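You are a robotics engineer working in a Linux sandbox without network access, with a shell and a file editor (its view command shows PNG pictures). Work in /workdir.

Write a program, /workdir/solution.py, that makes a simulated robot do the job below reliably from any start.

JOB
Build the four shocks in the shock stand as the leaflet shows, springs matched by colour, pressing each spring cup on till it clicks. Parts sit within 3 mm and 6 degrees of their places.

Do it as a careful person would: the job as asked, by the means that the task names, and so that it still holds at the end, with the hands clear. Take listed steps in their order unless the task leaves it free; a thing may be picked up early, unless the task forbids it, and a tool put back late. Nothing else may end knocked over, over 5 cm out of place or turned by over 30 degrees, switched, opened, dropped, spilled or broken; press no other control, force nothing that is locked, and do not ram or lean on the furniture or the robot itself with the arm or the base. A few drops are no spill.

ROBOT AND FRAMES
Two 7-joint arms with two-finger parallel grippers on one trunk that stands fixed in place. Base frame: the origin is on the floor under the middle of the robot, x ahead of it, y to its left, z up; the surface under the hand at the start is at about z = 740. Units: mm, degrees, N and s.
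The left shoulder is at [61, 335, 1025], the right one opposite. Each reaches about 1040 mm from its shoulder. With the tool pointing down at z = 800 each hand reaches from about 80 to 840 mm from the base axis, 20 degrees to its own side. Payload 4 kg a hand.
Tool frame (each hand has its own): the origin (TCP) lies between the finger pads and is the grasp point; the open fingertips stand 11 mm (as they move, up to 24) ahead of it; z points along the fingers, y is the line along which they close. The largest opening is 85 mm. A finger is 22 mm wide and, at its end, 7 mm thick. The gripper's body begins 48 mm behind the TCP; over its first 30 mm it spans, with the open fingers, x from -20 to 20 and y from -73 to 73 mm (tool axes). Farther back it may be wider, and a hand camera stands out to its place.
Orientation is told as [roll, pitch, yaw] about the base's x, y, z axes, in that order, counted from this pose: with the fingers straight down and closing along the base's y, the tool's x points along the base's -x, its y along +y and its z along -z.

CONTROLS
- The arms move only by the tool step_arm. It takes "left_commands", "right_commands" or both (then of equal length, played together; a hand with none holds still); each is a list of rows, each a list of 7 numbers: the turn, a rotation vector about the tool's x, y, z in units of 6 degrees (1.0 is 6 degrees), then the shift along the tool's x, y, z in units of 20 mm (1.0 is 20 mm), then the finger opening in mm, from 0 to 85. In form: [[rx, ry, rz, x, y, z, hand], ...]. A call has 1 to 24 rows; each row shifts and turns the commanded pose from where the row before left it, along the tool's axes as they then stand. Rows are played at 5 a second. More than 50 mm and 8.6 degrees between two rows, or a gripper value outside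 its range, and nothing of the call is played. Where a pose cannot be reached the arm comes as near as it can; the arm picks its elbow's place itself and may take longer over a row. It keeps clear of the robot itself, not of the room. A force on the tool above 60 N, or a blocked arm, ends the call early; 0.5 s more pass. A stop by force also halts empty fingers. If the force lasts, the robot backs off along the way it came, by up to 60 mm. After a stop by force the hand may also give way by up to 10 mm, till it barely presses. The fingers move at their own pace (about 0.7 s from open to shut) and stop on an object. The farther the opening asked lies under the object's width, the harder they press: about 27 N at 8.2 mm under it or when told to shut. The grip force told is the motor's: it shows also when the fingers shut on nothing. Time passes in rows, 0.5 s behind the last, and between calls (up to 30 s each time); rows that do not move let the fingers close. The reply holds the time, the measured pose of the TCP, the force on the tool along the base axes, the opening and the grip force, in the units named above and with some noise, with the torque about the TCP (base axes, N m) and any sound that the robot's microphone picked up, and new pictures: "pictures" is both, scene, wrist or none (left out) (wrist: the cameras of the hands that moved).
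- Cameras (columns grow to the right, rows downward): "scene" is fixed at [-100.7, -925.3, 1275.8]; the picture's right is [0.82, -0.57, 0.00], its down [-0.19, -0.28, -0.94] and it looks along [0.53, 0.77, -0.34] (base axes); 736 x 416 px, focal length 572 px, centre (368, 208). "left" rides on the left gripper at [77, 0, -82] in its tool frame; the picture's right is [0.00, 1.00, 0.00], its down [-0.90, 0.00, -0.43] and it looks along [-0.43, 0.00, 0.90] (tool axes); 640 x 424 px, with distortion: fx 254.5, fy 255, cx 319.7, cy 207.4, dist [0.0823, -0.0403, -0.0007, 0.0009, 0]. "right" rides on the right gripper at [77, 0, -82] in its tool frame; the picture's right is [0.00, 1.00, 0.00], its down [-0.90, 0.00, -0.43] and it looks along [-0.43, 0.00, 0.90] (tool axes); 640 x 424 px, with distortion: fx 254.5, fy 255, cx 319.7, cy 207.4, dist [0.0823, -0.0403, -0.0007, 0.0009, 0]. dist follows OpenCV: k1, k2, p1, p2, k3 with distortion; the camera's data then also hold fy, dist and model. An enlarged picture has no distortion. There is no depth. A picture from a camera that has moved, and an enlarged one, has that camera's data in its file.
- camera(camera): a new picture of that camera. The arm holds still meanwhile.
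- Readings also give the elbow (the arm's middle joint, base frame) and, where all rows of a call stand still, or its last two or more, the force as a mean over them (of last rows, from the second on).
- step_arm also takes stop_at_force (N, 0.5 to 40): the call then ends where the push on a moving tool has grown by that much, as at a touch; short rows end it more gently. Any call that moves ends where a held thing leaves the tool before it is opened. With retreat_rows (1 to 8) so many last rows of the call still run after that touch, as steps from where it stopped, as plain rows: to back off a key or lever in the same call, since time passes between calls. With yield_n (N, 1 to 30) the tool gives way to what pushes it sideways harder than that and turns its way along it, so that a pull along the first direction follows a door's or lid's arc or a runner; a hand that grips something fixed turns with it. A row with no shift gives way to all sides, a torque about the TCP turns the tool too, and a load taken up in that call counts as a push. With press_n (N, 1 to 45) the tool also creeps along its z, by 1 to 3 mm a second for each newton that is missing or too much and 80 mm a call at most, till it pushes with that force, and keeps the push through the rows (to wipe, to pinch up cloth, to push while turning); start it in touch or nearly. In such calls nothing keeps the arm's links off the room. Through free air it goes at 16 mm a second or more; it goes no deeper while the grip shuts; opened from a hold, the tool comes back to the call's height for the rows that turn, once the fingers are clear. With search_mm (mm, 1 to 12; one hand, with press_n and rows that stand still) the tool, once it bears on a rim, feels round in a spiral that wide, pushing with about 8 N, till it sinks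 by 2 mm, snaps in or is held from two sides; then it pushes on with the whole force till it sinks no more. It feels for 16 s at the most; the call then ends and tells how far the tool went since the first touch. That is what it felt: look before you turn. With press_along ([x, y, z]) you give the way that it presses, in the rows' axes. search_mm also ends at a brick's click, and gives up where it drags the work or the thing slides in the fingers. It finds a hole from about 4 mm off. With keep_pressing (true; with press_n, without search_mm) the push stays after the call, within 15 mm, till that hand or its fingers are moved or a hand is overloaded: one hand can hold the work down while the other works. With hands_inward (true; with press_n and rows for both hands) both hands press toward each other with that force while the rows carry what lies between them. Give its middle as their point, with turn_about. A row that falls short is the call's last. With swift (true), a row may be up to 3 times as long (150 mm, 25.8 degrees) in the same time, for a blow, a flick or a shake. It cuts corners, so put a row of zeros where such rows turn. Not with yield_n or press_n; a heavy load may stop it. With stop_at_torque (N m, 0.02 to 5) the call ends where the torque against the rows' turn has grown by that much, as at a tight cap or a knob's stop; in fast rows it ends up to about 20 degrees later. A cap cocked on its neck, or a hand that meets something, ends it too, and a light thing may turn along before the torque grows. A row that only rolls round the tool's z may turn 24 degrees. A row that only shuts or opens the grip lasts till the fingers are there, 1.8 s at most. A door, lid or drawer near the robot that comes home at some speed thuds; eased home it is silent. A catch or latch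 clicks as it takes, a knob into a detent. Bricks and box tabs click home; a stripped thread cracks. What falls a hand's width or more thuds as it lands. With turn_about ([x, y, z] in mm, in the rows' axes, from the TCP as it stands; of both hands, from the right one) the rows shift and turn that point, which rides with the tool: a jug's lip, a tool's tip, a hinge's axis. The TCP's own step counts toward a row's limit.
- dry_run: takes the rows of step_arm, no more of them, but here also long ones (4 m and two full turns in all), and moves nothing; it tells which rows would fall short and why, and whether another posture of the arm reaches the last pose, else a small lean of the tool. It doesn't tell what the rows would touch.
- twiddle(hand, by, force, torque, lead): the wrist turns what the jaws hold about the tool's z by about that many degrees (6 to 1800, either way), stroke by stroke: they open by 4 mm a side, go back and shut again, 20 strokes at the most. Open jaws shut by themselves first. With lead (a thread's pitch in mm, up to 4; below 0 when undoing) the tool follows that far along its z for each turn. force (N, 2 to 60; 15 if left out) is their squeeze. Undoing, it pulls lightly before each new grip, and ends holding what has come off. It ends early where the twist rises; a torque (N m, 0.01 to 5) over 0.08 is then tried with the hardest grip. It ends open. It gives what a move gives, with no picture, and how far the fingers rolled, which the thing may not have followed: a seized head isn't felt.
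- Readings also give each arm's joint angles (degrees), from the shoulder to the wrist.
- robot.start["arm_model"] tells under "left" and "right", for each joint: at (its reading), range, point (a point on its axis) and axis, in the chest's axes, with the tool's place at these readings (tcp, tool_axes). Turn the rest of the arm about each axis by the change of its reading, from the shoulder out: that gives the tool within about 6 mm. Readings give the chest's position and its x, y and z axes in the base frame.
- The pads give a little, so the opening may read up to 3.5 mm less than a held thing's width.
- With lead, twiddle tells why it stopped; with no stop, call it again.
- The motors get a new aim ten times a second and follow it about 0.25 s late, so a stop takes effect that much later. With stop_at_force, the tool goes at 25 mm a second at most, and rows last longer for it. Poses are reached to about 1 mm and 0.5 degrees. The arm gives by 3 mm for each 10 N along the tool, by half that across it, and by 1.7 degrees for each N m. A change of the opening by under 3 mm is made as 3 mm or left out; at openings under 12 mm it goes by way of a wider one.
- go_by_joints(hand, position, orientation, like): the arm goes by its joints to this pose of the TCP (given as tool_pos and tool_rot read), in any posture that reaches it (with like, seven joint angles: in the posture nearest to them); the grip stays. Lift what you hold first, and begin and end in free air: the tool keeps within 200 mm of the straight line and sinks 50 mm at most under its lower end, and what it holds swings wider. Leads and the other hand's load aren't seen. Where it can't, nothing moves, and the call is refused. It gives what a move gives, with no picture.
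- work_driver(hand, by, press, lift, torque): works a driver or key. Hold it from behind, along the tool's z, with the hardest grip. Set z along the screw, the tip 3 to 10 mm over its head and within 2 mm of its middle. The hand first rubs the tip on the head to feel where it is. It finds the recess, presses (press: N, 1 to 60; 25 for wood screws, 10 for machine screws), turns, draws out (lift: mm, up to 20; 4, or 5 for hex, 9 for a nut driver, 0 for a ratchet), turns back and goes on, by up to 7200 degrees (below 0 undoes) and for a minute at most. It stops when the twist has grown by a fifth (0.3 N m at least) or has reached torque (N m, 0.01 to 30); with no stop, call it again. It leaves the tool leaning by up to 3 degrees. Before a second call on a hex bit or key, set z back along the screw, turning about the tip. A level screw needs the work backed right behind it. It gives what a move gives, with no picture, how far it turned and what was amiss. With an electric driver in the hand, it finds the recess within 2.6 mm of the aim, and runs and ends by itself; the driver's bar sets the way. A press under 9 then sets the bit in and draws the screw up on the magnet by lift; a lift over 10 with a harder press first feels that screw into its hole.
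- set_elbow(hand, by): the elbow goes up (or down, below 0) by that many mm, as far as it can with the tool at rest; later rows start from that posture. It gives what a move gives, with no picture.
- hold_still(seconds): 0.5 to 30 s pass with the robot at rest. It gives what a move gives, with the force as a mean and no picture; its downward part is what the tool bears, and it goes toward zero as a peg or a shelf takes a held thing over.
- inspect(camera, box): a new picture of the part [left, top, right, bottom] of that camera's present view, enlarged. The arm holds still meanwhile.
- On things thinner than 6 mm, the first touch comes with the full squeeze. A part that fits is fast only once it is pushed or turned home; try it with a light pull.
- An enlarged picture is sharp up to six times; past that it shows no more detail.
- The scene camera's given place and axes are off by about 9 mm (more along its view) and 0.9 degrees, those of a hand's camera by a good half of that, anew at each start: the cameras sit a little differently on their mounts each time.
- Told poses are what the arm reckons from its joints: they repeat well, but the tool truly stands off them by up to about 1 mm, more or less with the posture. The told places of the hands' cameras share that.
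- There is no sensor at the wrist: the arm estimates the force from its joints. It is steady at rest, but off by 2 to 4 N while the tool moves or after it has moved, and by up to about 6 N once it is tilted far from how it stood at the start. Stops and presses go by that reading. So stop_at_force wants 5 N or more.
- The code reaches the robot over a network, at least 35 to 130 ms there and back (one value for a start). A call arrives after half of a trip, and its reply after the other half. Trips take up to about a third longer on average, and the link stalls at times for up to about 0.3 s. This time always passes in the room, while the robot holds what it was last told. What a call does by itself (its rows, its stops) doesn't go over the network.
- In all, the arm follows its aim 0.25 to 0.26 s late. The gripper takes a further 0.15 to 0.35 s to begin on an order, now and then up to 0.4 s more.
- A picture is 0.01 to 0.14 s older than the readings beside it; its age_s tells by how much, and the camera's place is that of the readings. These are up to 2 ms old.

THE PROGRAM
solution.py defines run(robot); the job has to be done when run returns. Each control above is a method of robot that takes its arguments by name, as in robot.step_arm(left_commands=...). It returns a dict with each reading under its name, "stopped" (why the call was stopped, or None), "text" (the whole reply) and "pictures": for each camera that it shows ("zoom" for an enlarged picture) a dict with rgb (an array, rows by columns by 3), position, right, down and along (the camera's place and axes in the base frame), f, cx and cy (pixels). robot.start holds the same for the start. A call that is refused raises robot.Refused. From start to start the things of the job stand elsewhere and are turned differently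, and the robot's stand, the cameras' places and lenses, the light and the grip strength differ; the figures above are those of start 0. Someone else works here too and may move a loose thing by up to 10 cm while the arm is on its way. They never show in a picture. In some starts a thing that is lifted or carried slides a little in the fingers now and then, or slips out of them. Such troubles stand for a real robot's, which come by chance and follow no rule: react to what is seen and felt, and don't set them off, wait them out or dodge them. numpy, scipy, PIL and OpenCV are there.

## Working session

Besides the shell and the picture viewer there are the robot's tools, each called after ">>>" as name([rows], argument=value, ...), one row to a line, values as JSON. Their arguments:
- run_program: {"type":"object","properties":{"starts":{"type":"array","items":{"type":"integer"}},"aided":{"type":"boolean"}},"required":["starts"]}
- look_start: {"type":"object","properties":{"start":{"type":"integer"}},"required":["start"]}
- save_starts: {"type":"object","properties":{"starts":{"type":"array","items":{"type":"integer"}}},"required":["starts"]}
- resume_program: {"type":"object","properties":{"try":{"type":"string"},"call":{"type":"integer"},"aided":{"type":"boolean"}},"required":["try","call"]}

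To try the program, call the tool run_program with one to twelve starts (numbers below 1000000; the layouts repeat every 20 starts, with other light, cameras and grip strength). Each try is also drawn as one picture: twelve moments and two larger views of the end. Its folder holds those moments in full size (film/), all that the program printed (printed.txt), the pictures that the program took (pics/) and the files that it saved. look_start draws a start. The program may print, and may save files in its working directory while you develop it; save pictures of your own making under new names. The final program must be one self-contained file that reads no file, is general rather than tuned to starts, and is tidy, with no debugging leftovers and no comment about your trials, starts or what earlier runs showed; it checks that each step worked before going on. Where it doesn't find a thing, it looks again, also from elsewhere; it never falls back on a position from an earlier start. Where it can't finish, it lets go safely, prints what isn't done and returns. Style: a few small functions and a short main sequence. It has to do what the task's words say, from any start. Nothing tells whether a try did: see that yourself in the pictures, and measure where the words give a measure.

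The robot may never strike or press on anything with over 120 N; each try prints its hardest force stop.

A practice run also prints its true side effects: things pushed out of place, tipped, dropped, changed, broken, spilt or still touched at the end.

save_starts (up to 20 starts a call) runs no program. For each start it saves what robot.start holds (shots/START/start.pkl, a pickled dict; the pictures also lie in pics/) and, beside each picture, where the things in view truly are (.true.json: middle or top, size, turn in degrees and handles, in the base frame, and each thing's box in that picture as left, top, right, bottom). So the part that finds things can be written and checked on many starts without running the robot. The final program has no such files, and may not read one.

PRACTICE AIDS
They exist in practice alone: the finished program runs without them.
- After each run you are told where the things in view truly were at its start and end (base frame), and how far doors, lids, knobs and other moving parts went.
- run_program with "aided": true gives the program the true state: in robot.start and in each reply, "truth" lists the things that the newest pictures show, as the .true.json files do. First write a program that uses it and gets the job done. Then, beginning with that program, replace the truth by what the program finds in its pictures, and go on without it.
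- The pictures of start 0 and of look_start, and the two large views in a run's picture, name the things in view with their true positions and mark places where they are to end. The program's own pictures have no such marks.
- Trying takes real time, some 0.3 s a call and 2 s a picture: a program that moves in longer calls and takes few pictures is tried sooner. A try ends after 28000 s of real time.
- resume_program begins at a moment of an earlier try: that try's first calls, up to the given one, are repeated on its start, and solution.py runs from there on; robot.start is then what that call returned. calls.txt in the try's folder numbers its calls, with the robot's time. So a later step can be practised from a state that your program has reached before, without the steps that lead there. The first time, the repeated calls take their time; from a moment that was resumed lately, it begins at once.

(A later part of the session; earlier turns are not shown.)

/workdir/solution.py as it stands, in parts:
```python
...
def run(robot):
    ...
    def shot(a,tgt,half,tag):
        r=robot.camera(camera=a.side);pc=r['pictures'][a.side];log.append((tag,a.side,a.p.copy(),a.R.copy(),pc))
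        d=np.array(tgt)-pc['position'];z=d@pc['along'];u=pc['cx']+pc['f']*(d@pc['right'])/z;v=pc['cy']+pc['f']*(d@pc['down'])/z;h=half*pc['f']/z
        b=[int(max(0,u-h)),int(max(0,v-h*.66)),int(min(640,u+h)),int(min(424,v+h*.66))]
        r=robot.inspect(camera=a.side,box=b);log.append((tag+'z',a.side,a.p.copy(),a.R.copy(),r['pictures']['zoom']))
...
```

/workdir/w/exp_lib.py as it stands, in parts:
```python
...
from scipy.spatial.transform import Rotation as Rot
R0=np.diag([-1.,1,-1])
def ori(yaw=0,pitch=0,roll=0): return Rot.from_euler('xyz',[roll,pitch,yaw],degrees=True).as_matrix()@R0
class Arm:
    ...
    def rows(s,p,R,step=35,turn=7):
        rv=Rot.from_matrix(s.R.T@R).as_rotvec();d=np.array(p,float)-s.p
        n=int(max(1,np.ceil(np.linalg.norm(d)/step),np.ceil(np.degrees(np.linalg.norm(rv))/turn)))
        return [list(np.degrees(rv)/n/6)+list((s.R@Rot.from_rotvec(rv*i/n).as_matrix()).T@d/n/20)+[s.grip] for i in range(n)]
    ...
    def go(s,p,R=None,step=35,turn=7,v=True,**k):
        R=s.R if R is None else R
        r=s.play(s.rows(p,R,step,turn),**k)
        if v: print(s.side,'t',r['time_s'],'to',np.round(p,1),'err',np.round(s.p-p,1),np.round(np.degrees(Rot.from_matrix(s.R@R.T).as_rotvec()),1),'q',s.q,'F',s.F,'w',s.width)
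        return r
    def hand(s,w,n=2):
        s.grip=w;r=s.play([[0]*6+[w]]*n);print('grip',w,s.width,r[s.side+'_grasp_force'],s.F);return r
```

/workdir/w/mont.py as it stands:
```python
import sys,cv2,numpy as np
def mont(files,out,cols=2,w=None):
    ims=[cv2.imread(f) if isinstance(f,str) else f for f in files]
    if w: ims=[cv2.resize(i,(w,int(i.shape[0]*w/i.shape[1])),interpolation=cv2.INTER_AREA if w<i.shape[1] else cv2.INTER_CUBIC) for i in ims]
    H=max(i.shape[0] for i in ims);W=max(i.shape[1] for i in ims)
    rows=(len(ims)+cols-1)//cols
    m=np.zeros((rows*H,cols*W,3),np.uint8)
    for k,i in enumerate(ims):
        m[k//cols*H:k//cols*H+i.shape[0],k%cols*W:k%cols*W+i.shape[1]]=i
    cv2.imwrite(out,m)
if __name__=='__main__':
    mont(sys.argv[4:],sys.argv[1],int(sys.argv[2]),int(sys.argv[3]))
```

View /workdir/w/a.png

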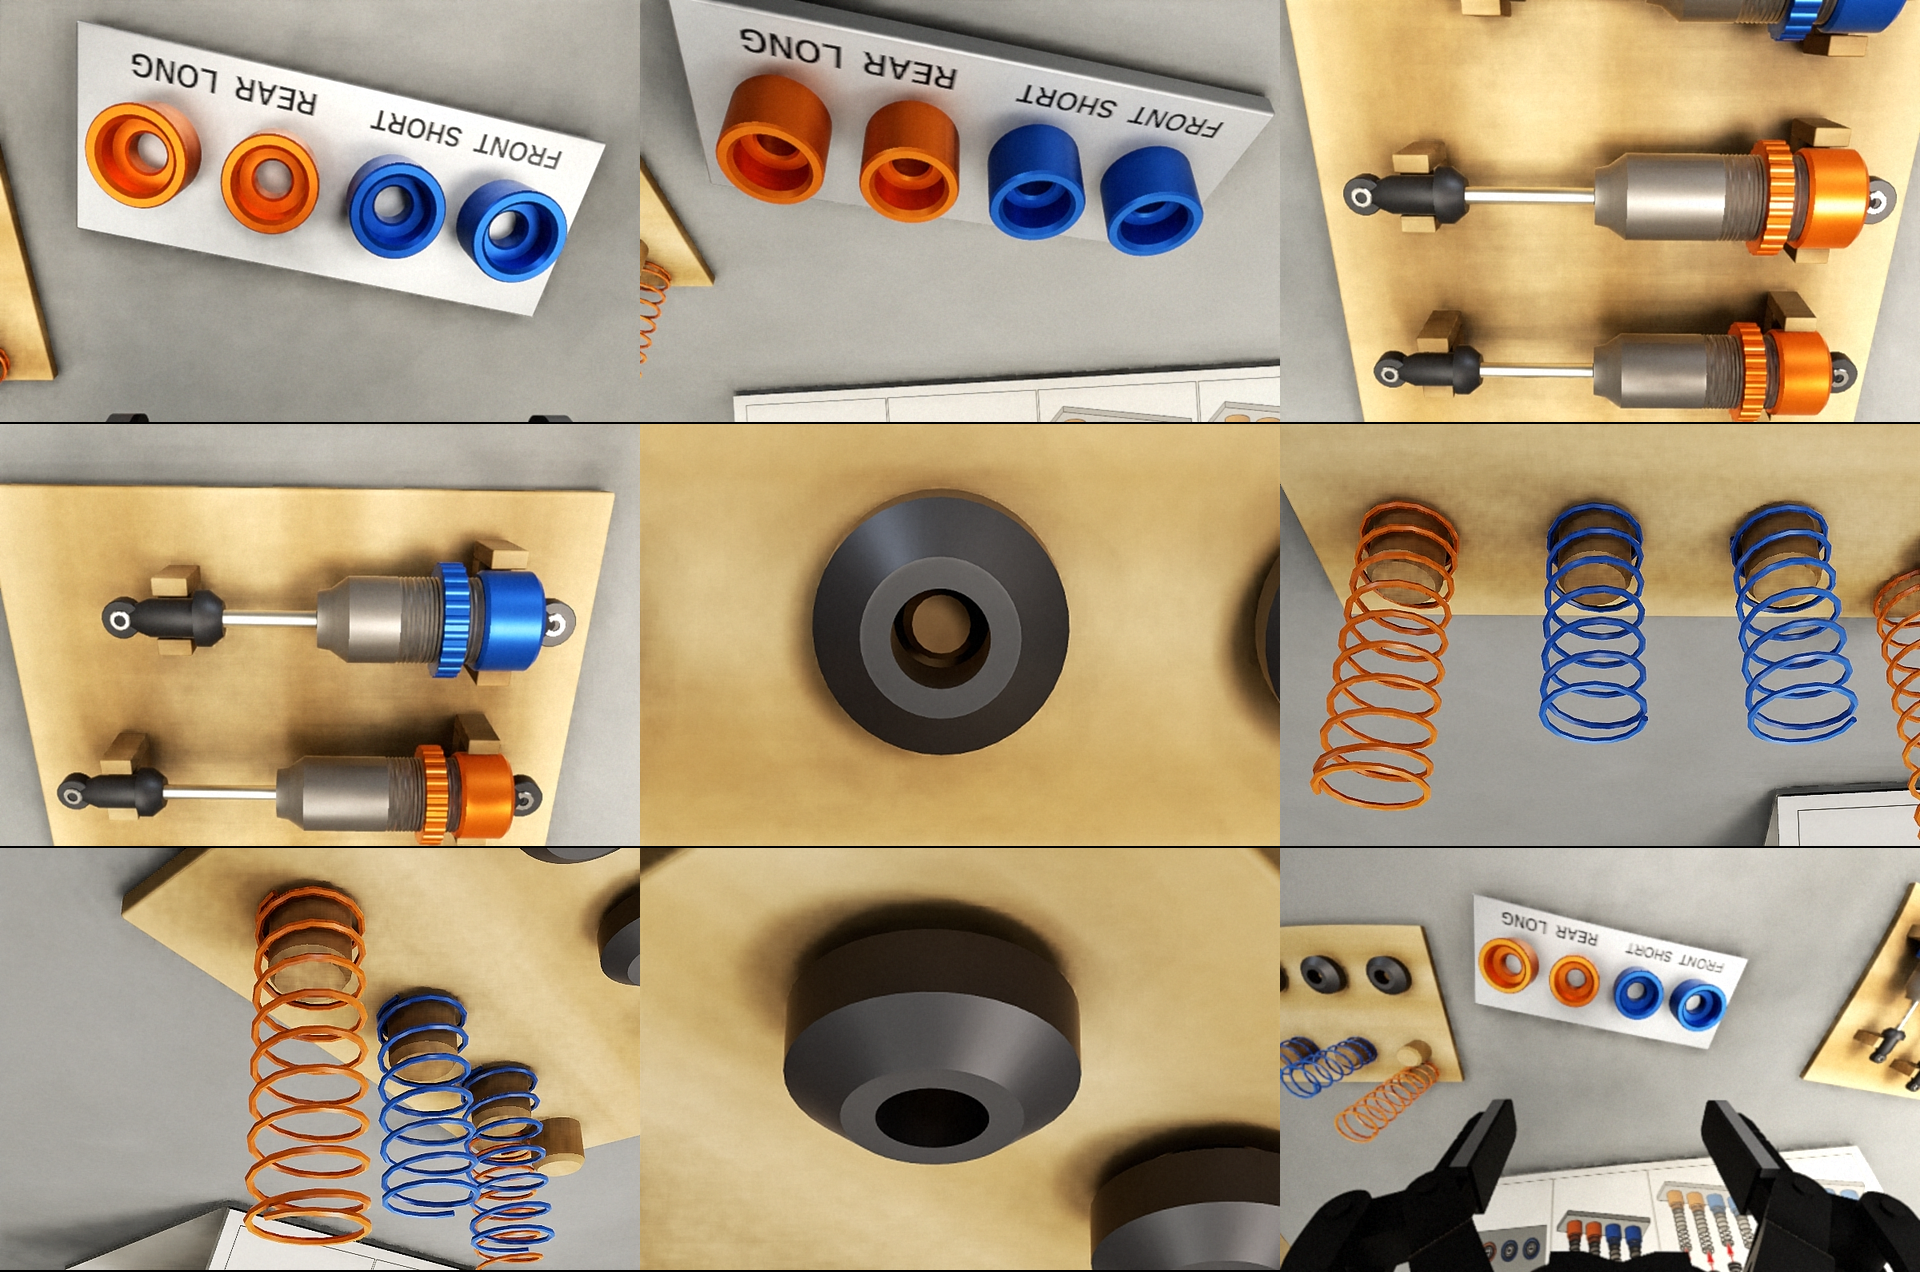

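```bash
cd /workdir; cat > w/vis0.py <<'E'
import numpy as np, cv2
from scipy.spatial.transform import Rotation as Rot
from scipy.optimize import least_squares
from scipy.ndimage import map_coordinates, gaussian_filter1d
Z=np.array([0,0,1.])
def unit(v): v=np.asarray(v,float); return v/np.linalg.norm(v,axis=-1,keepdims=True)
class View:
    def __init__(s,pic,fix=np.zeros(6)):
        s.pic=pic;s.rgb=pic['rgb'].astype(np.float32)
        A=np.array([pic['right'],pic['down'],pic['along']],float).T
        s.told=Rot.from_matrix(A).as_matrix();s.f=np.array([pic['f'],pic.get('fy',pic['f'])]);s.c=np.array([pic['cx'],pic['cy']])-0.5
        s.k=pic.get('dist');s.mount(fix)
    def mount(s,fix):
        s.pos=s.pic['position']+s.told@fix[:3];s.axes=s.told@Rot.from_rotvec(fix[3:],degrees=True).as_matrix()
    def project(s,P):
        q=(np.asarray(P,float)-s.pos)@s.axes;xy=q[...,:2]/np.maximum(q[...,2:],1)
        if s.k is not None:
            k=s.k;x,y=xy[...,0],xy[...,1];r=x*x+y*y;g=1+k[0]*r+k[1]*r*r
            xy=np.stack([x*g+2*k[2]*x*y+k[3]*(r+2*x*x),y*g+k[2]*(r+2*y*y)+2*k[3]*x*y],-1)
        return xy*s.f+s.c
    def sample(s,img,uv):
        sh=uv.shape[:-1];u=uv.reshape(-1,1,2).astype(np.float32)
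        if len(sh)==2: return cv2.remap(img,uv.astype(np.float32),None,cv2.INTER_LINEAR,borderMode=cv2.BORDER_REPLICATE)
        return map_coordinates(img,[uv[...,1],uv[...,0]],order=1,mode='nearest')
def contour(prof,o,a,eye,step=1.0):
    prof=np.array(prof,float);d=eye-o;h=d@a;e0=d-h*a;rho=np.linalg.norm(e0);e0=e0/rho;e1=np.cross(a,e0)
    seg=np.diff(prof,axis=0);nrm=unit(np.c_[seg[:,0],-seg[:,1]])
    P=[];T=[];N=[];I=[]
    def rad(ph): return np.cos(ph)[:,None]*e0+np.sin(ph)[:,None]*e1
    for i,(nr,na) in enumerate(nrm):
        z,r=prof[i]
        if abs(nr)>1e-6:
            c=(r-na*(h-z)/nr)/rho
            if abs(c)<1:
                n=max(1,int(np.hypot(*seg[i])/step));t=(np.arange(n)+.5)/n
                for sg in(1,-1):
                    e=rad(np.array([sg*np.arccos(c)]))[0]
                    P.append(o+np.outer(z+t*seg[i,0],a)+np.outer(r+t*seg[i,1],e));N.append(np.tile(nr*e+na*a,(n,1)));T.append(np.tile(seg[i,0]*a+seg[i,1]*e,(n,1)));I+=[i]*n
        if i>0 and r>0 and nrm[i-1,0]*na-nrm[i-1,1]*nr>0:
            ph=np.arange(0,2*np.pi,step/r);fa=[m[0]*(rho*np.cos(ph)-r)+m[1]*(h-z) for m in nrm[i-1:i+1]]
            e=rad(ph[fa[0]*fa[1]<0]);m=nrm[i-1]+nrm[i];p=o+z*a+r*e
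            P.append(p);T.append(np.cross(a,e));N.append(m[0]*e+m[1]*a);I+=[i]*len(e)
    P,T,N=np.vstack(P),np.vstack(T),np.vstack(N)
    n=unit(np.cross(T,P-eye));n*=np.sign((n*N).sum(1))[:,None]
    return P,n,np.array(I)
def edges(v,img,P,N,reach,minstep=12):
    uv=v.project(P);d=v.project(P+.1*N)-uv;sc=np.linalg.norm(d,axis=1)*10;n=unit(d)
    R=max(2.5,reach*np.median(sc));t=np.arange(-R-1.5,R+1.5,.5)
    prof=v.sample(img,uv[:,None]+t[None,:,None]*n[:,None])
    g=-gaussian_filter1d(prof,1.5,axis=1,order=1,mode='nearest')
    k=np.clip(np.argmax(g*np.exp(-.5*(t/R)**2),1),1,len(t)-2);i=np.arange(len(k))
    a,b,c=g[i,k-1],g[i,k],g[i,k+1];off=t[k]+.5*np.clip((a-c)/(2*np.minimum(a-2*b+c,-1e-6)),-1,1)
    H,W=img.shape
    ok=(b*6>minstep)&(uv[:,0]>3)&(uv[:,0]<W-4)&(uv[:,1]>3)&(uv[:,1]<H-4)
    return uv+off[:,None]*n,n,sc,ok
E
cat > w/ba0.py <<'E'
import sys,pickle;sys.path.insert(0,'w')
from vis0 import *
from mont import mont
L=pickle.load(open('runs/003_start2/log.pkl','rb'))
def prof(d): return [(0,0),(0,d[0]),(d[1]-.5,d[0]),(d[1],d[0]-.5),(d[1],0)]
def socks(x,pitch): a=np.array([np.cos(x[3]),np.sin(x[3]),0]);return [x[:3]+a*pitch*(k-1.5) for k in range(4)]
fixes={}
for side in('left','right'):
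    V=[View(l[4]) for l in L if l[0]=='stz' and l[1]==side]
    x=np.r_[493+8,53,748,np.radians(-101),np.zeros(6),42,16.5,26]
    for reach in(8,5,3,2,1,.7,.5):
        obs=[]
        for v in V:
            v.mount(x[4:10])
            for k,o in enumerate(socks(x,x[10])):
                P,N,I=contour(prof(x[11:]),o,Z,v.pos,1.5)
                f=(v.rgb[...,2]-v.rgb[...,0])*(1 if k<2 else -1)
                e,n,sc,ok=edges(v,f,P,N,reach,30)
                Q=(P-o)[ok];obs.append((v,k,np.c_[Q[:,:2]/x[11],Q[:,2]/x[12]],e[ok],n[ok],sc[ok]))
        def res(x):
            for v in V:v.mount(x[4:10])
            S=socks(x,x[10])
            return np.concatenate([((v.project(S[k]+Q*x[[11,11,12]])-e)*n).sum(1)/sc for v,k,Q,e,n,sc in obs]+[x[4:10]*.05,(x[10:]-[42,16.5,26])*(reach>2)*10])
        r=least_squares(res,x,loss='cauchy',f_scale=reach/3,x_scale='jac');x=r.x
    print(side,np.round(x,2),np.degrees(x[3]),np.median(abs(r.fun)))
    print([round(float(np.median(abs(np.concatenate([((v.project(socks(x,x[10])[k]+Q*x[[11,11,12]])-e)*n).sum(1)/sc for v,k,Q,e,n,sc in obs if v is w])))),2) for w in V])
    fixes[side]=x[4:10]
pickle.dump(fixes,open('w/fix3.pkl','wb'))
E
python3 w/ba0.py
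```

```text
left [ 4.9295e+02  5.2990e+01  7.5068e+02 -1.7600e+00 -5.4300e+00  1.9000e+00
  1.6000e-01 -2.5000e-01  5.4000e-01 -9.0000e-01  4.3930e+01  1.6090e+01
  2.3140e+01] -100.62676601797823 0.16423363723805656
[0.08, 0.21, 0.23, 0.16, 0.15, 0.16, 0.1, 0.35]
right [ 4.9318e+02  5.4480e+01  7.4997e+02 -1.7700e+00  1.8000e+00 -1.4700e+00
  8.5400e+00 -7.0000e-02  5.6000e-01 -2.0000e-01  4.4070e+01  1.6210e+01
  2.3640e+01] -101.40348590994074 0.12124478049356345
[0.11, 0.14, 0.12, 0.13, 0.09]
```

```bash
cd /workdir; cat > w/ortho.py <<'E'
import sys,pickle;sys.path.insert(0,'w')
from vis0 import *
from mont import mont
L=pickle.load(open('runs/003_start2/log.pkl','rb'));F=pickle.load(open('w/fix3.pkl','rb'))
def ortho(v,o,ex,ey,x0,x1,y0,y1,s=12):
    X,Y=np.meshgrid(np.arange(x0,x1,1/s),np.arange(y0,y1,1/s))
    im=v.sample(v.rgb,v.project(o+X[...,None]*ex+Y[...,None]*ey)).astype(np.uint8)[:,:,::-1].copy()
    for x in range(int(np.ceil(x0/5))*5,x1,5):
        cv2.line(im,(int((x-x0)*s),0),(int((x-x0)*s),im.shape[0] if x%10==0 else 20),(0,255,0),1);cv2.putText(im,str(x),(int((x-x0)*s),35),0,.45,(255,0,255))
    for y in range(int(np.ceil(y0/5))*5,y1,5):cv2.line(im,(0,int((y-y0)*s)),(im.shape[1],int((y-y0)*s)),(0,255,0),1)
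    return im
a=np.array([np.cos(np.radians(-10)),np.sin(np.radians(-10)),0]);b=np.cross(Z,a)
i1=ortho(View(L[17][4],F['left']),np.array([515,313,764.])-63*a,a,b,-3,130,-16,16)
i2=ortho(View(L[19][4],F['left']),np.array([498,270,764.])-54*a,a,b,-3,130,-16,16)
v=View(L[41][4],F['right']);o=np.array([550,-239,746.]);d=unit((v.pos-o)*[1,1,0]);
i3=ortho(v,o,Z,np.cross(d,Z),-10,85,-16,16)
v=View(L[43][4],F['right']);o=np.array([490,-239,746.]);d=unit((v.pos-o)*[1,1,0]);
i4=ortho(v,o,Z,np.cross(d,Z),-12,26,-16,16)
v=View(L[39][4],F['right']);o=np.array([550,-193,746.]);d=unit((v.pos-o)*[1,1,0]);
i5=ortho(v,o,Z,np.cross(d,Z),-15,80,-16,16)
v=View(L[37][4],F['right']);o=np.array([490,-147,759.]);
i6=ortho(v,o,np.array([1,0,0]),np.array([0,1,0]),-19,19,-16,16)
cv2.imwrite('w/a.png',np.vstack([i1,i2,np.hstack([i3,i4]),np.hstack([i5,i6])]))
E
python3 w/ortho.py
```

```text
(no output)
```

View /workdir/w/a.png

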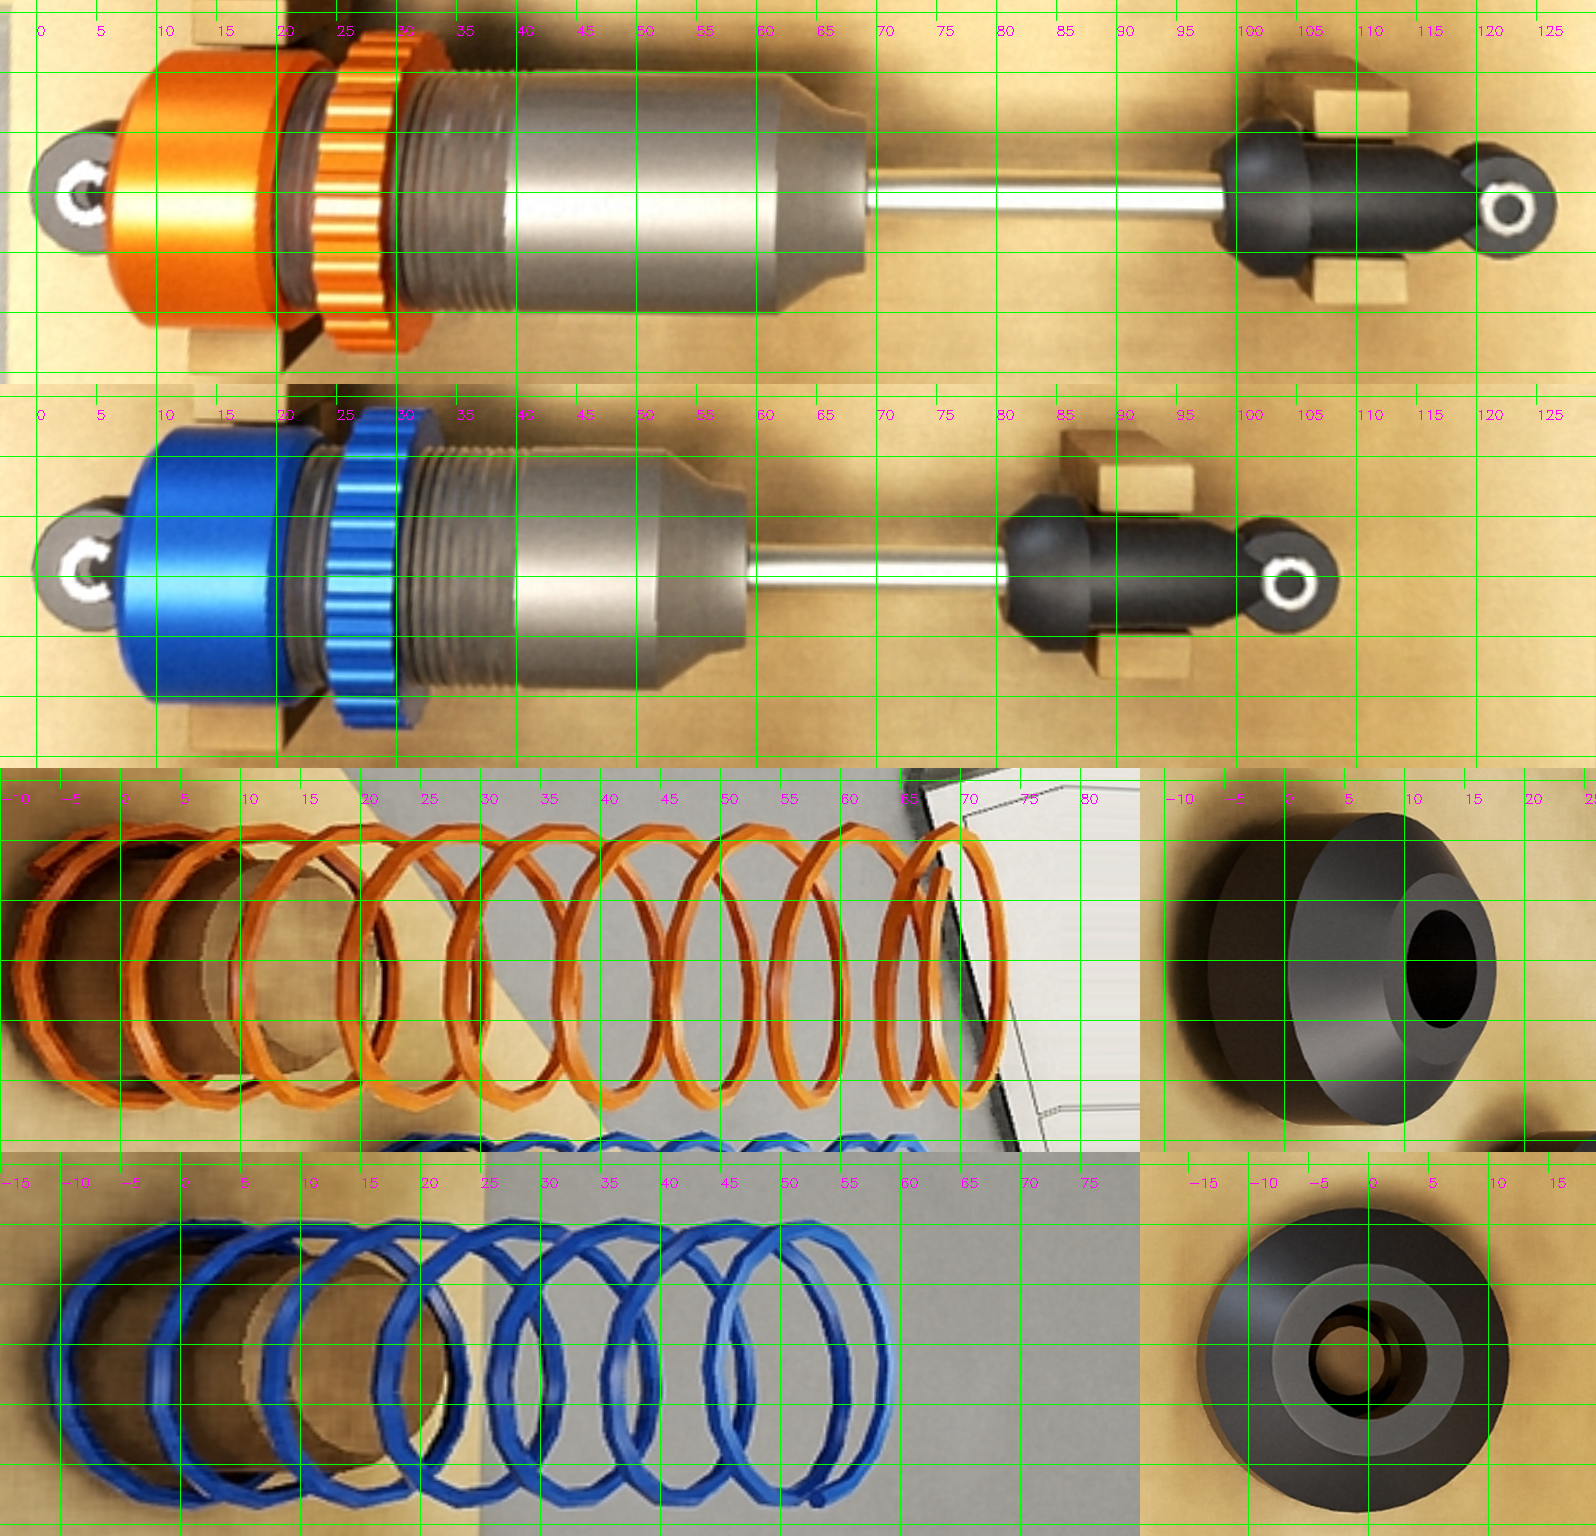

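```bash
cd /workdir; cat > w/feas.py <<'E'
import json,numpy as np
Z=np.array([0,0,1.])
def u(a): a=np.radians(a);return np.array([np.cos(a),np.sin(a),0])
def reach(side,p,z):
    S=np.array([60,335*side,1025.]);W=p-309.5*z;d=W-S;D=np.linalg.norm(d)
    if D>734: return D,999
    n=d/D;a=(420.8**2-314.4**2+D*D)/(2*D);r=np.sqrt(max(0,420.8**2-a*a))
    up=Z-n*n[2];up/=np.linalg.norm(up);sd=np.cross(n,up)
    best=999
    for ph in np.radians(np.arange(-60,61,10)):
        E=S+a*n+r*(np.cos(ph)*up+np.sin(ph)*sd)
        best=min(best,np.degrees(np.arccos((W-E)@z/314.4)))
    return D,best
for i in range(20):
    t=json.load(open(f'shots/{i}/pics/000_scene.true.json'))['things']
    st=[x for x in t if x['name']=='shock stand'][0];out=[]
    sh=[x for x in t if 'absorber' in x['name']]
    for th in(25,45):
        c,s=np.cos(np.radians(th)),np.sin(np.radians(th))
        r=[]
        for x in sh:
            a=u(x['yaw']-90);z=-c*Z-s*a;r.append(reach(1,np.array(x['centre'])-5*a-14*z,z))
        o='th%d pick D%d b%d'%(th,max(k[0] for k in r),max(k[1] for k in r))
        for sg in(1,-1):
            psi=(st['yaw']+90*sg+180)%360-180;z=-s*Z-c*u(psi)
            r=[reach(1,np.array(st['centre'])+u(st['yaw'])*44*k+Z*45-14*z,z) for k in(-1.5,1.5)]
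            o+=' | psi%5d D%d-%d b%3d'%(psi,min(k[0] for k in r),max(k[0] for k in r),max(k[1] for k in r))
        out.append(o)
    print('%2d'%i,'   '.join(out))
E
python3 w/feas.py
```

```text
 0 th25 pick D631 b81 | psi  -56 D852-882 b999 | psi  124 D296-374 b 60   th45 pick D722 b119 | psi  -56 D784-816 b999 | psi  124 D341-411 b 29
 1 th25 pick D635 b81 | psi  135 D257-299 b 86 | psi  -45 D832-846 b999   th45 pick D723 b118 | psi  135 D306-342 b 39 | psi  -45 D763-778 b999
 2 th25 pick D594 b75 | psi  -11 D787-819 b999 | psi  169 D241-331 b 66   th45 pick D684 b106 | psi  -11 D719-753 b999 | psi  169 D281-360 b 37
 3 th25 pick D634 b82 | psi   32 D705-800 b999 | psi -148 D489-618 b 54   th45 pick D725 b121 | psi   32 D654-755 b999 | psi -148 D476-608 b 50
 4 th25 pick D542 b67 | psi -137 D457-577 b 58 | psi   43 D573-673 b 91   th45 pick D633 b95 | psi -137 D425-553 b 50 | psi   43 D524-632 b 76
 5 th25 pick D629 b79 | psi  112 D374-468 b 35 | psi  -68 D901-944 b999   th45 pick D717 b115 | psi  112 D416-502 b 13 | psi  -68 D835-881 b999
 6 th25 pick D566 b70 | psi -165 D303-422 b 28 | psi   15 D766-821 b999   th45 pick D657 b100 | psi -165 D324-437 b 16 | psi   15 D701-760 b999
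 7 th25 pick D484 b58 | psi  156 D268-348 b 65 | psi  -24 D824-853 b999   th45 pick D572 b84 | psi  156 D313-383 b 34 | psi  -24 D756-788 b999
 8 th25 pick D574 b68 | psi  126 D253-303 b 84 | psi  -54 D826-843 b999   th45 pick D653 b93 | psi  126 D301-345 b 39 | psi  -54 D757-776 b999
 9 th25 pick D566 b71 | psi -118 D570-670 b 90 | psi   62 D457-578 b 58   th45 pick D657 b100 | psi -118 D520-628 b 75 | psi   62 D425-552 b 51
10 th25 pick D610 b74 | psi  143 D308-310 b 70 | psi  -37 D882-882 b999   th45 pick D692 b104 | psi  143 D359-360 b 30 | psi  -37 D813-814 b999
11 th25 pick D506 b61 | psi  107 D208-313 b 64 | psi  -73 D732-768 b999   th45 pick D593 b87 | psi  107 D237-333 b 41 | psi  -73 D663-703 b111
12 th25 pick D542 b65 | psi -100 D560-651 b 90 | psi   80 D392-513 b 46   th45 pick D627 b91 | psi -100 D505-604 b 74 | psi   80 D360-489 b 39
13 th25 pick D569 b71 | psi  145 D217-254 b101 | psi  -35 D791-801 b999   th45 pick D661 b101 | psi  145 D264-295 b 46 | psi  -35 D721-733 b130
14 th25 pick D643 b83 | psi   52 D665-784 b999 | psi -128 D661-781 b999   th45 pick D735 b999 | psi   52 D633-757 b999 | psi -128 D630-755 b999
15 th25 pick D588 b73 | psi    8 D769-813 b999 | psi -172 D265-375 b 45   th45 pick D676 b104 | psi    8 D702-750 b999 | psi -172 D294-396 b 27
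16 th25 pick D620 b77 | psi   72 D487-609 b 62 | psi -108 D600-703 b 97   th45 pick D704 b108 | psi   72 D458-586 b 55 | psi -108 D553-663 b 81
17 th25 pick D470 b56 | psi  -13 D744-769 b999 | psi  167 D188-271 b 88   th45 pick D558 b82 | psi  -13 D675-702 b113 | psi  167 D227-299 b 50
18 th25 pick D609 b77 | psi -121 D601-714 b 95 | psi   59 D567-685 b 82   th45 pick D700 b111 | psi -121 D562-681 b 80 | psi   59 D533-658 b 71
19 th25 pick D528 b65 | psi   49 D545-653 b 82 | psi -131 D498-614 b 68   th45 pick D619 b93 | psi   49 D501-616 b 69 | psi -131 D461-584 b 59
```

```bash
cd /workdir; sed -i 's/^R0=np.diag/LOG=open("log.txt","w",buffering=1)\ndef print(*a): LOG.write(" ".join(str(x) for x in a)+"\\n")\nR0=np.diag/' w/exp_lib.py
cat >> w/exp_lib.py <<'E'
Z=np.array([0,0,1.])
def u(a): a=np.radians(a);return np.array([np.cos(a),np.sin(a),0])
def rot(axis,deg): return Rot.from_rotvec(np.array(axis,float)*deg,degrees=True).as_matrix()
PICS=[]
def zoom(robot,cam,tgt,half,tag,ref):
    pc=robot.camera(camera=cam)['pictures'][cam] if ref is None else ref
    H,W=pc['rgb'].shape[:2]
    d=np.array(tgt)-pc['position'];z=d@pc['along'];x=pc['cx']+pc['f']*(d@pc['right'])/z;v=pc['cy']+pc['f']*(d@pc['down'])/z;h=half*pc['f']/z
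    b=[int(max(0,x-h*W/H)),int(max(0,v-h)),int(min(W,x+h*W/H)),int(min(H,v+h))]
    r=robot.inspect(camera=cam,box=b);PICS.append((tag,cam,r));pickle.dump(PICS,open('log.pkl','wb'));return r
def truth(r,name): return [t for t in r['truth'] if name in t['name']]
def extra(r): print('   ',[l for l in r['text'].split('\n') if not any(k in l for k in ('_tool_','_wrist_','_grip_','_grasp_','joint angles','elbow','chest','time_s'))])
E
cat w/exp_lib.py > solution.py; cat >> solution.py <<'E'
def run(robot):
    L=Arm(robot,'left');R=Arm(robot,'right');SC=robot.start['pictures']['scene']
    st=truth(robot.start,'stand')[0];row=u(st['yaw']);socks=[np.array(st['centre'][:2]+[774])+row*44*(k-1.5) for k in range(4)]
    R.go([450,-260,1030],ori(-90))
    shocks=truth(robot.start,'short shock')+truth(robot.start,'long shock')
    for k in (0,2):
        s=shocks[k];n=s['size'][2];a=u(s['yaw']-90);o=np.array(s['centre'])-a*n/2;yaw=s['yaw']+90
        G=o+a*45+Z*14;L.grip=40
        L.go(G+Z*170,ori(90));L.go(G+Z*80,ori(yaw));zoom(robot,'left',G,70,'pre',None)
        L.go(G+Z*15,ori(yaw));L.go(G,ori(yaw),step=8);L.hand(0);L.go(G+Z*30,step=10);L.go(G+Z*180,ori(yaw));zoom(robot,'left',L.p-Z*14,60,'held',None)
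        H=np.array([430,30,950.]);T=rot([1,0,0],-45)
        L.go([450,150,960],ori(90));L.go(H,T@ori(90));L.go(H,T@ori(90))
        a=L.R[:,0];o=L.p+L.R[:,2]*14-a*45
        RR=rot([1,0,0],45)@ori(-90);G=o+a*(n-19+24);R.grip=35
        d=robot.dry_run(right_commands=[[float(x) for x in q] for q in R.rows(G+a*60,RR)]);print({k:v for k,v in d.items()})
        R.go(G+a*60,RR);zoom(robot,'right',o+a*n*.6,70,'take',None);R.go(G+a*8,RR,step=15);R.go(G,RR,step=5);R.hand(0)
        zoom(robot,'scene',H,100,'both',SC);zoom(robot,'left',o+a*n*.6,70,'both',None)
        L.hand(45);L.go(L.p-L.R[:,2]*70,step=20);L.go([450,250,1000],ori(90))
        y=st['yaw']
        P=socks[k]+Z*(n+5+10)
        R.go(P+Z*40,ori(y));R.go(P,ori(y));r=R.go(P,ori(y));zoom(robot,'right',socks[k]+Z*30,50,'over',None);r=zoom(robot,'scene',socks[k]+Z*60,85,'over',SC);print(truth(r,'absorber')[k if k else 0],[t['centre'] for t in truth(r,'absorber')])
        r=R.go(P-Z*40,ori(y),step=4,stop_at_force=8);extra(r)
        r=zoom(robot,'scene',socks[k]+Z*60,85,'in',SC)
        R.hand(30);R.go(R.p+Z*60,step=20);r=zoom(robot,'scene',socks[k]+Z*60,85,'in',SC);print([(t['centre'],t['tilt'],t['yaw']) for t in truth(r,'absorber')])
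        R.go([450,-200,1030],ori(-90))
E
```

```text
(no output)
```

>>> run_program(starts=[2], aided=true)

```text
start 2: the program ran to its end; ended at 85 s after 79 calls; force stops 0; side effects: none; picture: runs/004_start2/film.png
truly, at the start (base frame, mm): shock stand middle [493.0, 53.0, 757.0], turned -101.0 degrees; short shock absorber middle [522.0, 406.0, 764.0], turned 80.0 degrees; long shock absorber middle [523.0, 359.0, 764.0], turned 80.0 degrees; long shock absorber middle [515.0, 313.0, 764.0], turned 80.0 degrees; short shock absorber middle [498.0, 270.0, 764.0], turned 80.0 degrees; long coil spring middle [571.0, -103.0, 782.0], turned 70.0 degrees; short coil spring middle [550.0, -147.0, 773.0], turned -90.0 degrees; short coil spring middle [550.0, -193.0, 773.0], turned -90.0 degrees; long coil spring middle [550.0, -239.0, 782.0], turned -90.0 degrees; spring cup middle [490.0, -101.0, 752.0], turned -90.0 degrees; spring cup middle [490.0, -147.0, 752.0], turned -90.0 degrees; spring cup middle [490.0, -193.0, 752.0], turned -90.0 degrees; spring cup middle [490.0, -239.0, 752.0], turned -90.0 degrees; peg board middle [520.0, -170.0, 751.0], turned -90.0 degrees; notched board middle [520.0, 336.0, 752.0], turned -100.0 degrees; leaflet middle [778.0, 112.0, 873.0], turned -82.0 degrees
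truly, at the end (base frame, mm): shock stand middle [493.0, 53.0, 757.0], turned -101.0 degrees; short shock absorber middle [505.0, 118.0, 806.0], turned -11.0 degrees; long shock absorber middle [489.0, 31.0, 815.0], turned -10.0 degrees; long shock absorber middle [515.0, 313.0, 764.0], turned 80.0 degrees; short shock absorber middle [498.0, 270.0, 764.0], turned 80.0 degrees; long coil spring middle [571.0, -103.0, 782.0], turned 70.0 degrees; short coil spring middle [550.0, -147.0, 773.0], turned -90.0 degrees; short coil spring middle [550.0, -193.0, 773.0], turned -90.0 degrees; long coil spring middle [550.0, -239.0, 782.0], turned -90.0 degrees; spring cup middle [490.0, -101.0, 752.0], turned -90.0 degrees; spring cup middle [490.0, -147.0, 752.0], turned -90.0 degrees; spring cup middle [490.0, -193.0, 752.0], turned -90.0 degrees; spring cup middle [490.0, -239.0, 752.0], turned -90.0 degrees; notched board middle [520.0, 336.0, 752.0], turned -100.0 degrees; peg board middle [520.0, -170.0, 751.0], turned -90.0 degrees; leaflet middle [778.0, 112.0, 873.0], turned -82.0 degrees
```

```bash
cd /workdir; d=$(ls -d runs/* | tail -1); head -40 $d/log.txt | cut -c1-400; echo; tail -8 $d/log.txt | cut -c1-300; python3 -c "
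import pickle,sys;sys.path.insert(0,'w');from mont import mont
L=pickle.load(open('$d/log.pkl','rb'))
mont([l[2]['pictures']['zoom']['rgb'][:,:,::-1] for l in L[:9]],'w/a.png',3,560)"
```

```text
right t 3.2 to [ 450 -260 1030] err [ 0.  -0.6  0.3] [ 0.1  0.1 -0.2] q [-16.4, 16.5, -34.5, 93.3, 9.5, 73.3, 70.1] F [-0.1 -0.4 -1.8] w 85.0
left t 6.3 to [513.1 407.6 948. ] err [ 0.5 -0.1 -0.6] [-0.1 -0.2  0.2] q [-25.1, 27.6, -22.5, 91.8, 11.4, 62.7, 89.4] F [ 0.1 -0.6 -0.8] w 40.2
left t 9.3 to [513.1 407.6 858. ] err [-0.2  0.2  0.4] [0.1 0.5 0.1] q [-10.2, 32.9, -0.7, 99.1, 0.8, 48.4, 19.0] F [-0.3  0.  -0.6] w 40.2
left t 10.4 to [513.1 407.6 793. ] err [ 0.6 -0.6  1. ] [-0.1 -0.3 -0.5] q [-10.6, 39.1, -1.0, 102.9, 0.8, 37.7, 19.6] F [-1.  -1.3 -0.3] w 40.2
left t 11.8 to [513.1 407.6 778. ] err [-0.6 -0.3 -0.6] [0.1 0.2 0.1] q [-10.2, 41.1, -0.6, 103.2, 0.9, 35.8, 19.0] F [-0.3  0.7 -0.4] w 40.2
grip 0 19.1 27.7 [-0.2  0.8  0. ]
left t 14.8 to [513.1 407.6 808. ] err [-0.   0.5 -0.2] [0.  0.1 0. ] q [-10.4, 37.8, -0.7, 102.0, 0.8, 40.3, 19.1] F [-1.  -0.1 -1.9] w 19.1
left t 16.4 to [513.1 407.6 958. ] err [-0.7  0.3  0. ] [0.  0.2 0.1] q [-10.6, 25.0, -1.0, 91.2, 0.6, 64.0, 19.3] F [-0.2  0.5 -1.8] w 19.1
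left t 19.5 to [450 150 960] err [ 0.5 -0.8 -0.1] [-0.1 -0.2  0.3] q [7.4, 23.2, -24.3, 96.3, 10.6, 62.5, 54.9] F [ 0.2  1.1 -0.8] w 19.1
left t 21.4 to [430.  30. 950.] err [0.  1.2 0.6] [ 0.3 -0.1 -0.3] q [-24.1, 35.4, -52.6, 113.5, -29.7, 30.3, 95.7] F [ 0.3  1.1 -2.8] w 19.1
left t 22.2 to [430.  30. 950.] err [-0.6 -0.8  0.3] [-0.4  0.2  0.2] q [-24.5, 36.0, -53.3, 114.0, -30.3, 29.5, 96.0] F [ 0.8  0.3 -1.4] w 19.1
{'stopped': None, 'text': 'every row is in reach', 'every row is in reach': '', 'truth': [{'name': 'shock stand', 'centre': [493.0, 53.0, 757.0], 'size': [190.0, 72.0, 34.0], 'yaw': -101.0, 'tilt': 0, 'foot_top_z': [740.0, 774.0]}, {'name': 'short shock absorber', 'centre': [430.0, 13.0, 948.0], 'size': [26.0, 26.0, 108.0], 'yaw': 0.0, 'tilt': 44, 'foot_top_z': [901.0, 996.0]}, {'name': 'long shoc
right t 24.2 to [ 430.   -70.6 1031.6] err [-0.6 -0.3  0.3] [-0.6 -0.   0.3] q [-31.4, 23.5, -50.9, 107.5, -33.2, 49.4, 95.4] F [-4.4 -0.3 -0.5] w 35.1
right t 25.8 to [429.8 -34.1 994.6] err [-0.6  0.7 -0.6] [0.4 0.1 0.1] q [-24.7, 28.8, -50.7, 110.7, -34.1, 38.6, 95.9] F [-2.9  0.3 -1.4] w 35.1
right t 26.7 to [429.7 -28.5 988.9] err [ 0.4 -0.3 -0.1] [ 0.3 -0.1 -0.1] q [-23.7, 29.5, -50.5, 110.9, -34.1, 37.3, 95.9] F [-3.5 -1.4  0. ] w 35.1
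grip 0 9.0 27.4 [-2.5 -0.9  0.4]
grip 45 44.9 0.1 [ 0.3  0.1 -1.6]
left t 31.5 to [430.   79.4 999.2] err [-1.2 -0.1  0.5] [ 0.1 -0.1  0.1] q [-35.4, 29.2, -56.0, 111.5, -30.0, 42.4, 96.4] F [-0.3 -0.8 -2.1] w 44.9
left t 33.4 to [ 450  250 1000] err [ 2.3  0.3 -0.1] [-0.3  0.  -0.1] q [-15.2, 18.7, -35.1, 96.7, 11.1, 68.1, 67.5] F [-0.6 -1.  -0.7] w 44.9
right t 35.5 to [505.6 117.8 937. ] err [ 1.2 -0.5  0.7] [ 0.1 -0.  -0.1] q [43.5, 49.9, -3.6, 49.2, 2.7, 80.9, 32.6] F [ 0.9 -1.7 -1.2] w 9.0
right t 36.5 to [505.6 117.8 897. ] err [-0.1 -0.1 -0.1] [ 0.   0.1 -0.1] q [43.5, 51.5, -3.7, 53.6, 2.9, 75.1, 32.3] F [-0.6 -0.6 -1.8] w 9.0
right t 37.2 to [505.6 117.8 897. ] err [-0.2 -0.2 -0.1] [-0.1  0.1 -0.1] q [43.5, 51.5, -3.7, 53.5, 2.9, 75.2, 32.3] F [-0.8 -0.3 -2. ] w 9.0
{'name': 'short shock absorber', 'centre': [506.0, 118.0, 839.0], 'size': [26.0, 26.0, 108.0], 'yaw': -11.0, 'tilt': 1, 'foot_top_z': [785.0, 893.0]} [[506.0, 118.0, 839.0], [523.0, 359.0, 764.0], [515.0, 313.0, 764.0], [498.0, 270.0, 764.0]]
STOP stopped in row 10 (right hand): the force on the tool changed by as much as was asked; the commanded pose now lies on the row's line, as far along as the tool got
right t 40.4 to [505.6 117.8 857. ] err [0.5 0.7 7.5] [-0.1  0.1 -0.1] q [43.5, 53.3, -3.8, 56.0, 3.2, 70.9, 32.1] F [ 1.1  0.  -1.2] w 9.0
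    ["right joints allow a turn about the tool's z of: [230.0, -160.0]", "stopped in row 10 (right hand): the force on the tool changed by as much as was asked; the commanded pose now lies on the row's line, as far along as the tool got"]
grip 30 29.6 0.0 [-0.8 -1.3  0.1]
right t 43.0 to [505.  118.1 924.4] err [ 0.1 -0.3  0.3] [0. 0. 0.] q [43.5, 50.0, -4.0, 51.5, 3.3, 78.3, 32.1] F [ 0.7 -0.3 -2.2] w 29.6
[([505.0, 118.0, 806.0], 0, -11.0), ([523.0, 359.0, 764.0], 90, 80.0), ([515.0, 313.0, 764.0], 90, 80.0), ([498.0, 270.0, 764.0], 90, 80.0)]
right t 45.6 to [ 450 -200 1030] err [1.2 0.7 0.7] [-0.1 -0.1  0.2] q [13.0, 15.6, -7.1, 91.2, 2.1, 73.2, 69.8] F [-0.3  0.3 -1.8] w 29.6
left t 47.0 to [505.3 362.1 948. ] err [ 0.5 -0.  -0.4] [ 0.   0.1 -0.2] q [-24.8, 27.5, -30.4, 93.9, 15.2, 62.9, 80.4] F [-0.3  0.3  0.7] w 40.2
left t 50.0 to [505.3 362.1 858. ] err [-0.5 -0.5 -0.6] [ 0.2 -0.2  0.3] q [-9.0, 31.5, -7.1, 102.5, 5.4, 46.1, 9.0] F [ 1.1 -0.6 -0.5] w 40.2
left t 51.1 to [505.3 362.1 793. ] err [ 0.2 -0.2  0.3] [ 0.   0.2 -0.5] q [-8.5, 38.6, -6.3, 105.0, 6.5, 36.9, 8.8] F [-0.2 -0.1 -0.4] w 40.2
left t 52.1 to [505.3 362.1 778. ] err [0.3 0.4 0.8] [0.  0.  0.1] q [-8.3, 40.1, -5.8, 105.7, 6.6, 34.4, 8.3] F [ 1.  -0.2  0.8] w 40.2
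grip 0 19.1 28.3 [ 1.  -0.3  0.6]
left t 54.8 to [505.3 362.1 808. ] err [ 0.1 -0.  -0.8] [0. 0. 0.] q [-8.6, 36.9, -6.4, 104.8, 6.1, 38.7, 8.7] F [-0.4 -0.6 -2.9] w 19.1
left t 56.4 to [505.3 362.1 958. ] err [-0.5 -0.3  0.6] [0.  0.  0.1] q [-9.9, 23.6, -8.0, 93.7, 3.5, 63.0, 10.9] F [ 0.6  0.7 -2.7] w 19.1
left t 59.5 to [450 150 960] err [0.1 0.  0. ] [-0.1 -0.1  0.2] q [3.5, 24.2, -29.9, 96.1, 13.2, 63.1, 52.6] F [ 0.2  1.3 -1.2] w 19.1
left t 61.5 to [430.  30. 950.] err [0.1 0.9 0.2] [ 0.1  0.1 -0.2] q [-27.5, 39.0, -59.4, 113.4, -19.2, 28.0, 85.9] F [-0.6  1.  -2.2] w 19.1
left t 62.2 to [430.  30. 950.] err [ 0.5 -0.1 -0.2] [ 0.1  0.1 -0.2] q [-27.3, 39.1, -59.3, 113.3, -19.1, 28.1, 85.9] F [ 0.3  0.5 -1.8] w 19.1

{'name': 'long shock absorber', 'centre': [515.0, 313.0, 764.0], 'size': [26.0, 26.0, 126.0], 'yaw': 80.0, 'tilt': 90, 'foot_top_z': [750.0, 778.0]} [[505.0, 118.0, 806.0], [489.0, 32.0, 846.0], [515.0, 313.0, 764.0], [498.0, 270.0, 764.0]]
STOP stopped in row 10 (right hand): the force on the tool changed by as much as was asked; the commanded pose now lies on the row's line, as far along as the tool got
right t 80.1 to [488.8  31.4 875. ] err [0.7 0.5 9. ] [0.  0.  0.4] q [47.1, 42.3, 13.2, 75.5, -9.9, 63.4, 46.7] F [-0.8 -0.5 -0.8] w 9.0
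    ["right joints allow a turn about the tool's z of: [250.0, -170.0]", "stopped in row 10 (right hand): the force on the tool changed by as much as was asked; the commanded pose now lies on the row's line, as far along as the tool got"]
grip 30 29.6 0.2 [ 0.1  0.2 -2. ]
right t 82.7 to [489.   30.4 943.9] err [0.5 0.7 0.5] [ 0.1 -0.   0. ] q [46.8, 38.7, 13.1, 70.3, -8.7, 71.8, 45.6] F [ 0.4 -0.8 -0.9] w 29.6
[([505.0, 118.0, 806.0], 0, -11.0), ([489.0, 31.0, 815.0], 0, -10.0), ([515.0, 313.0, 764.0], 90, 80.0), ([498.0, 270.0, 764.0], 90, 80.0)]
right t 85.0 to [ 450 -200 1030] err [-1.2 -0.4  0.5] [-0.   0.1 -0. ] q [29.4, 15.0, 14.5, 92.2, -3.9, 73.4, 75.8] F [ 0.1  0.3 -3.5] w 29.6
```

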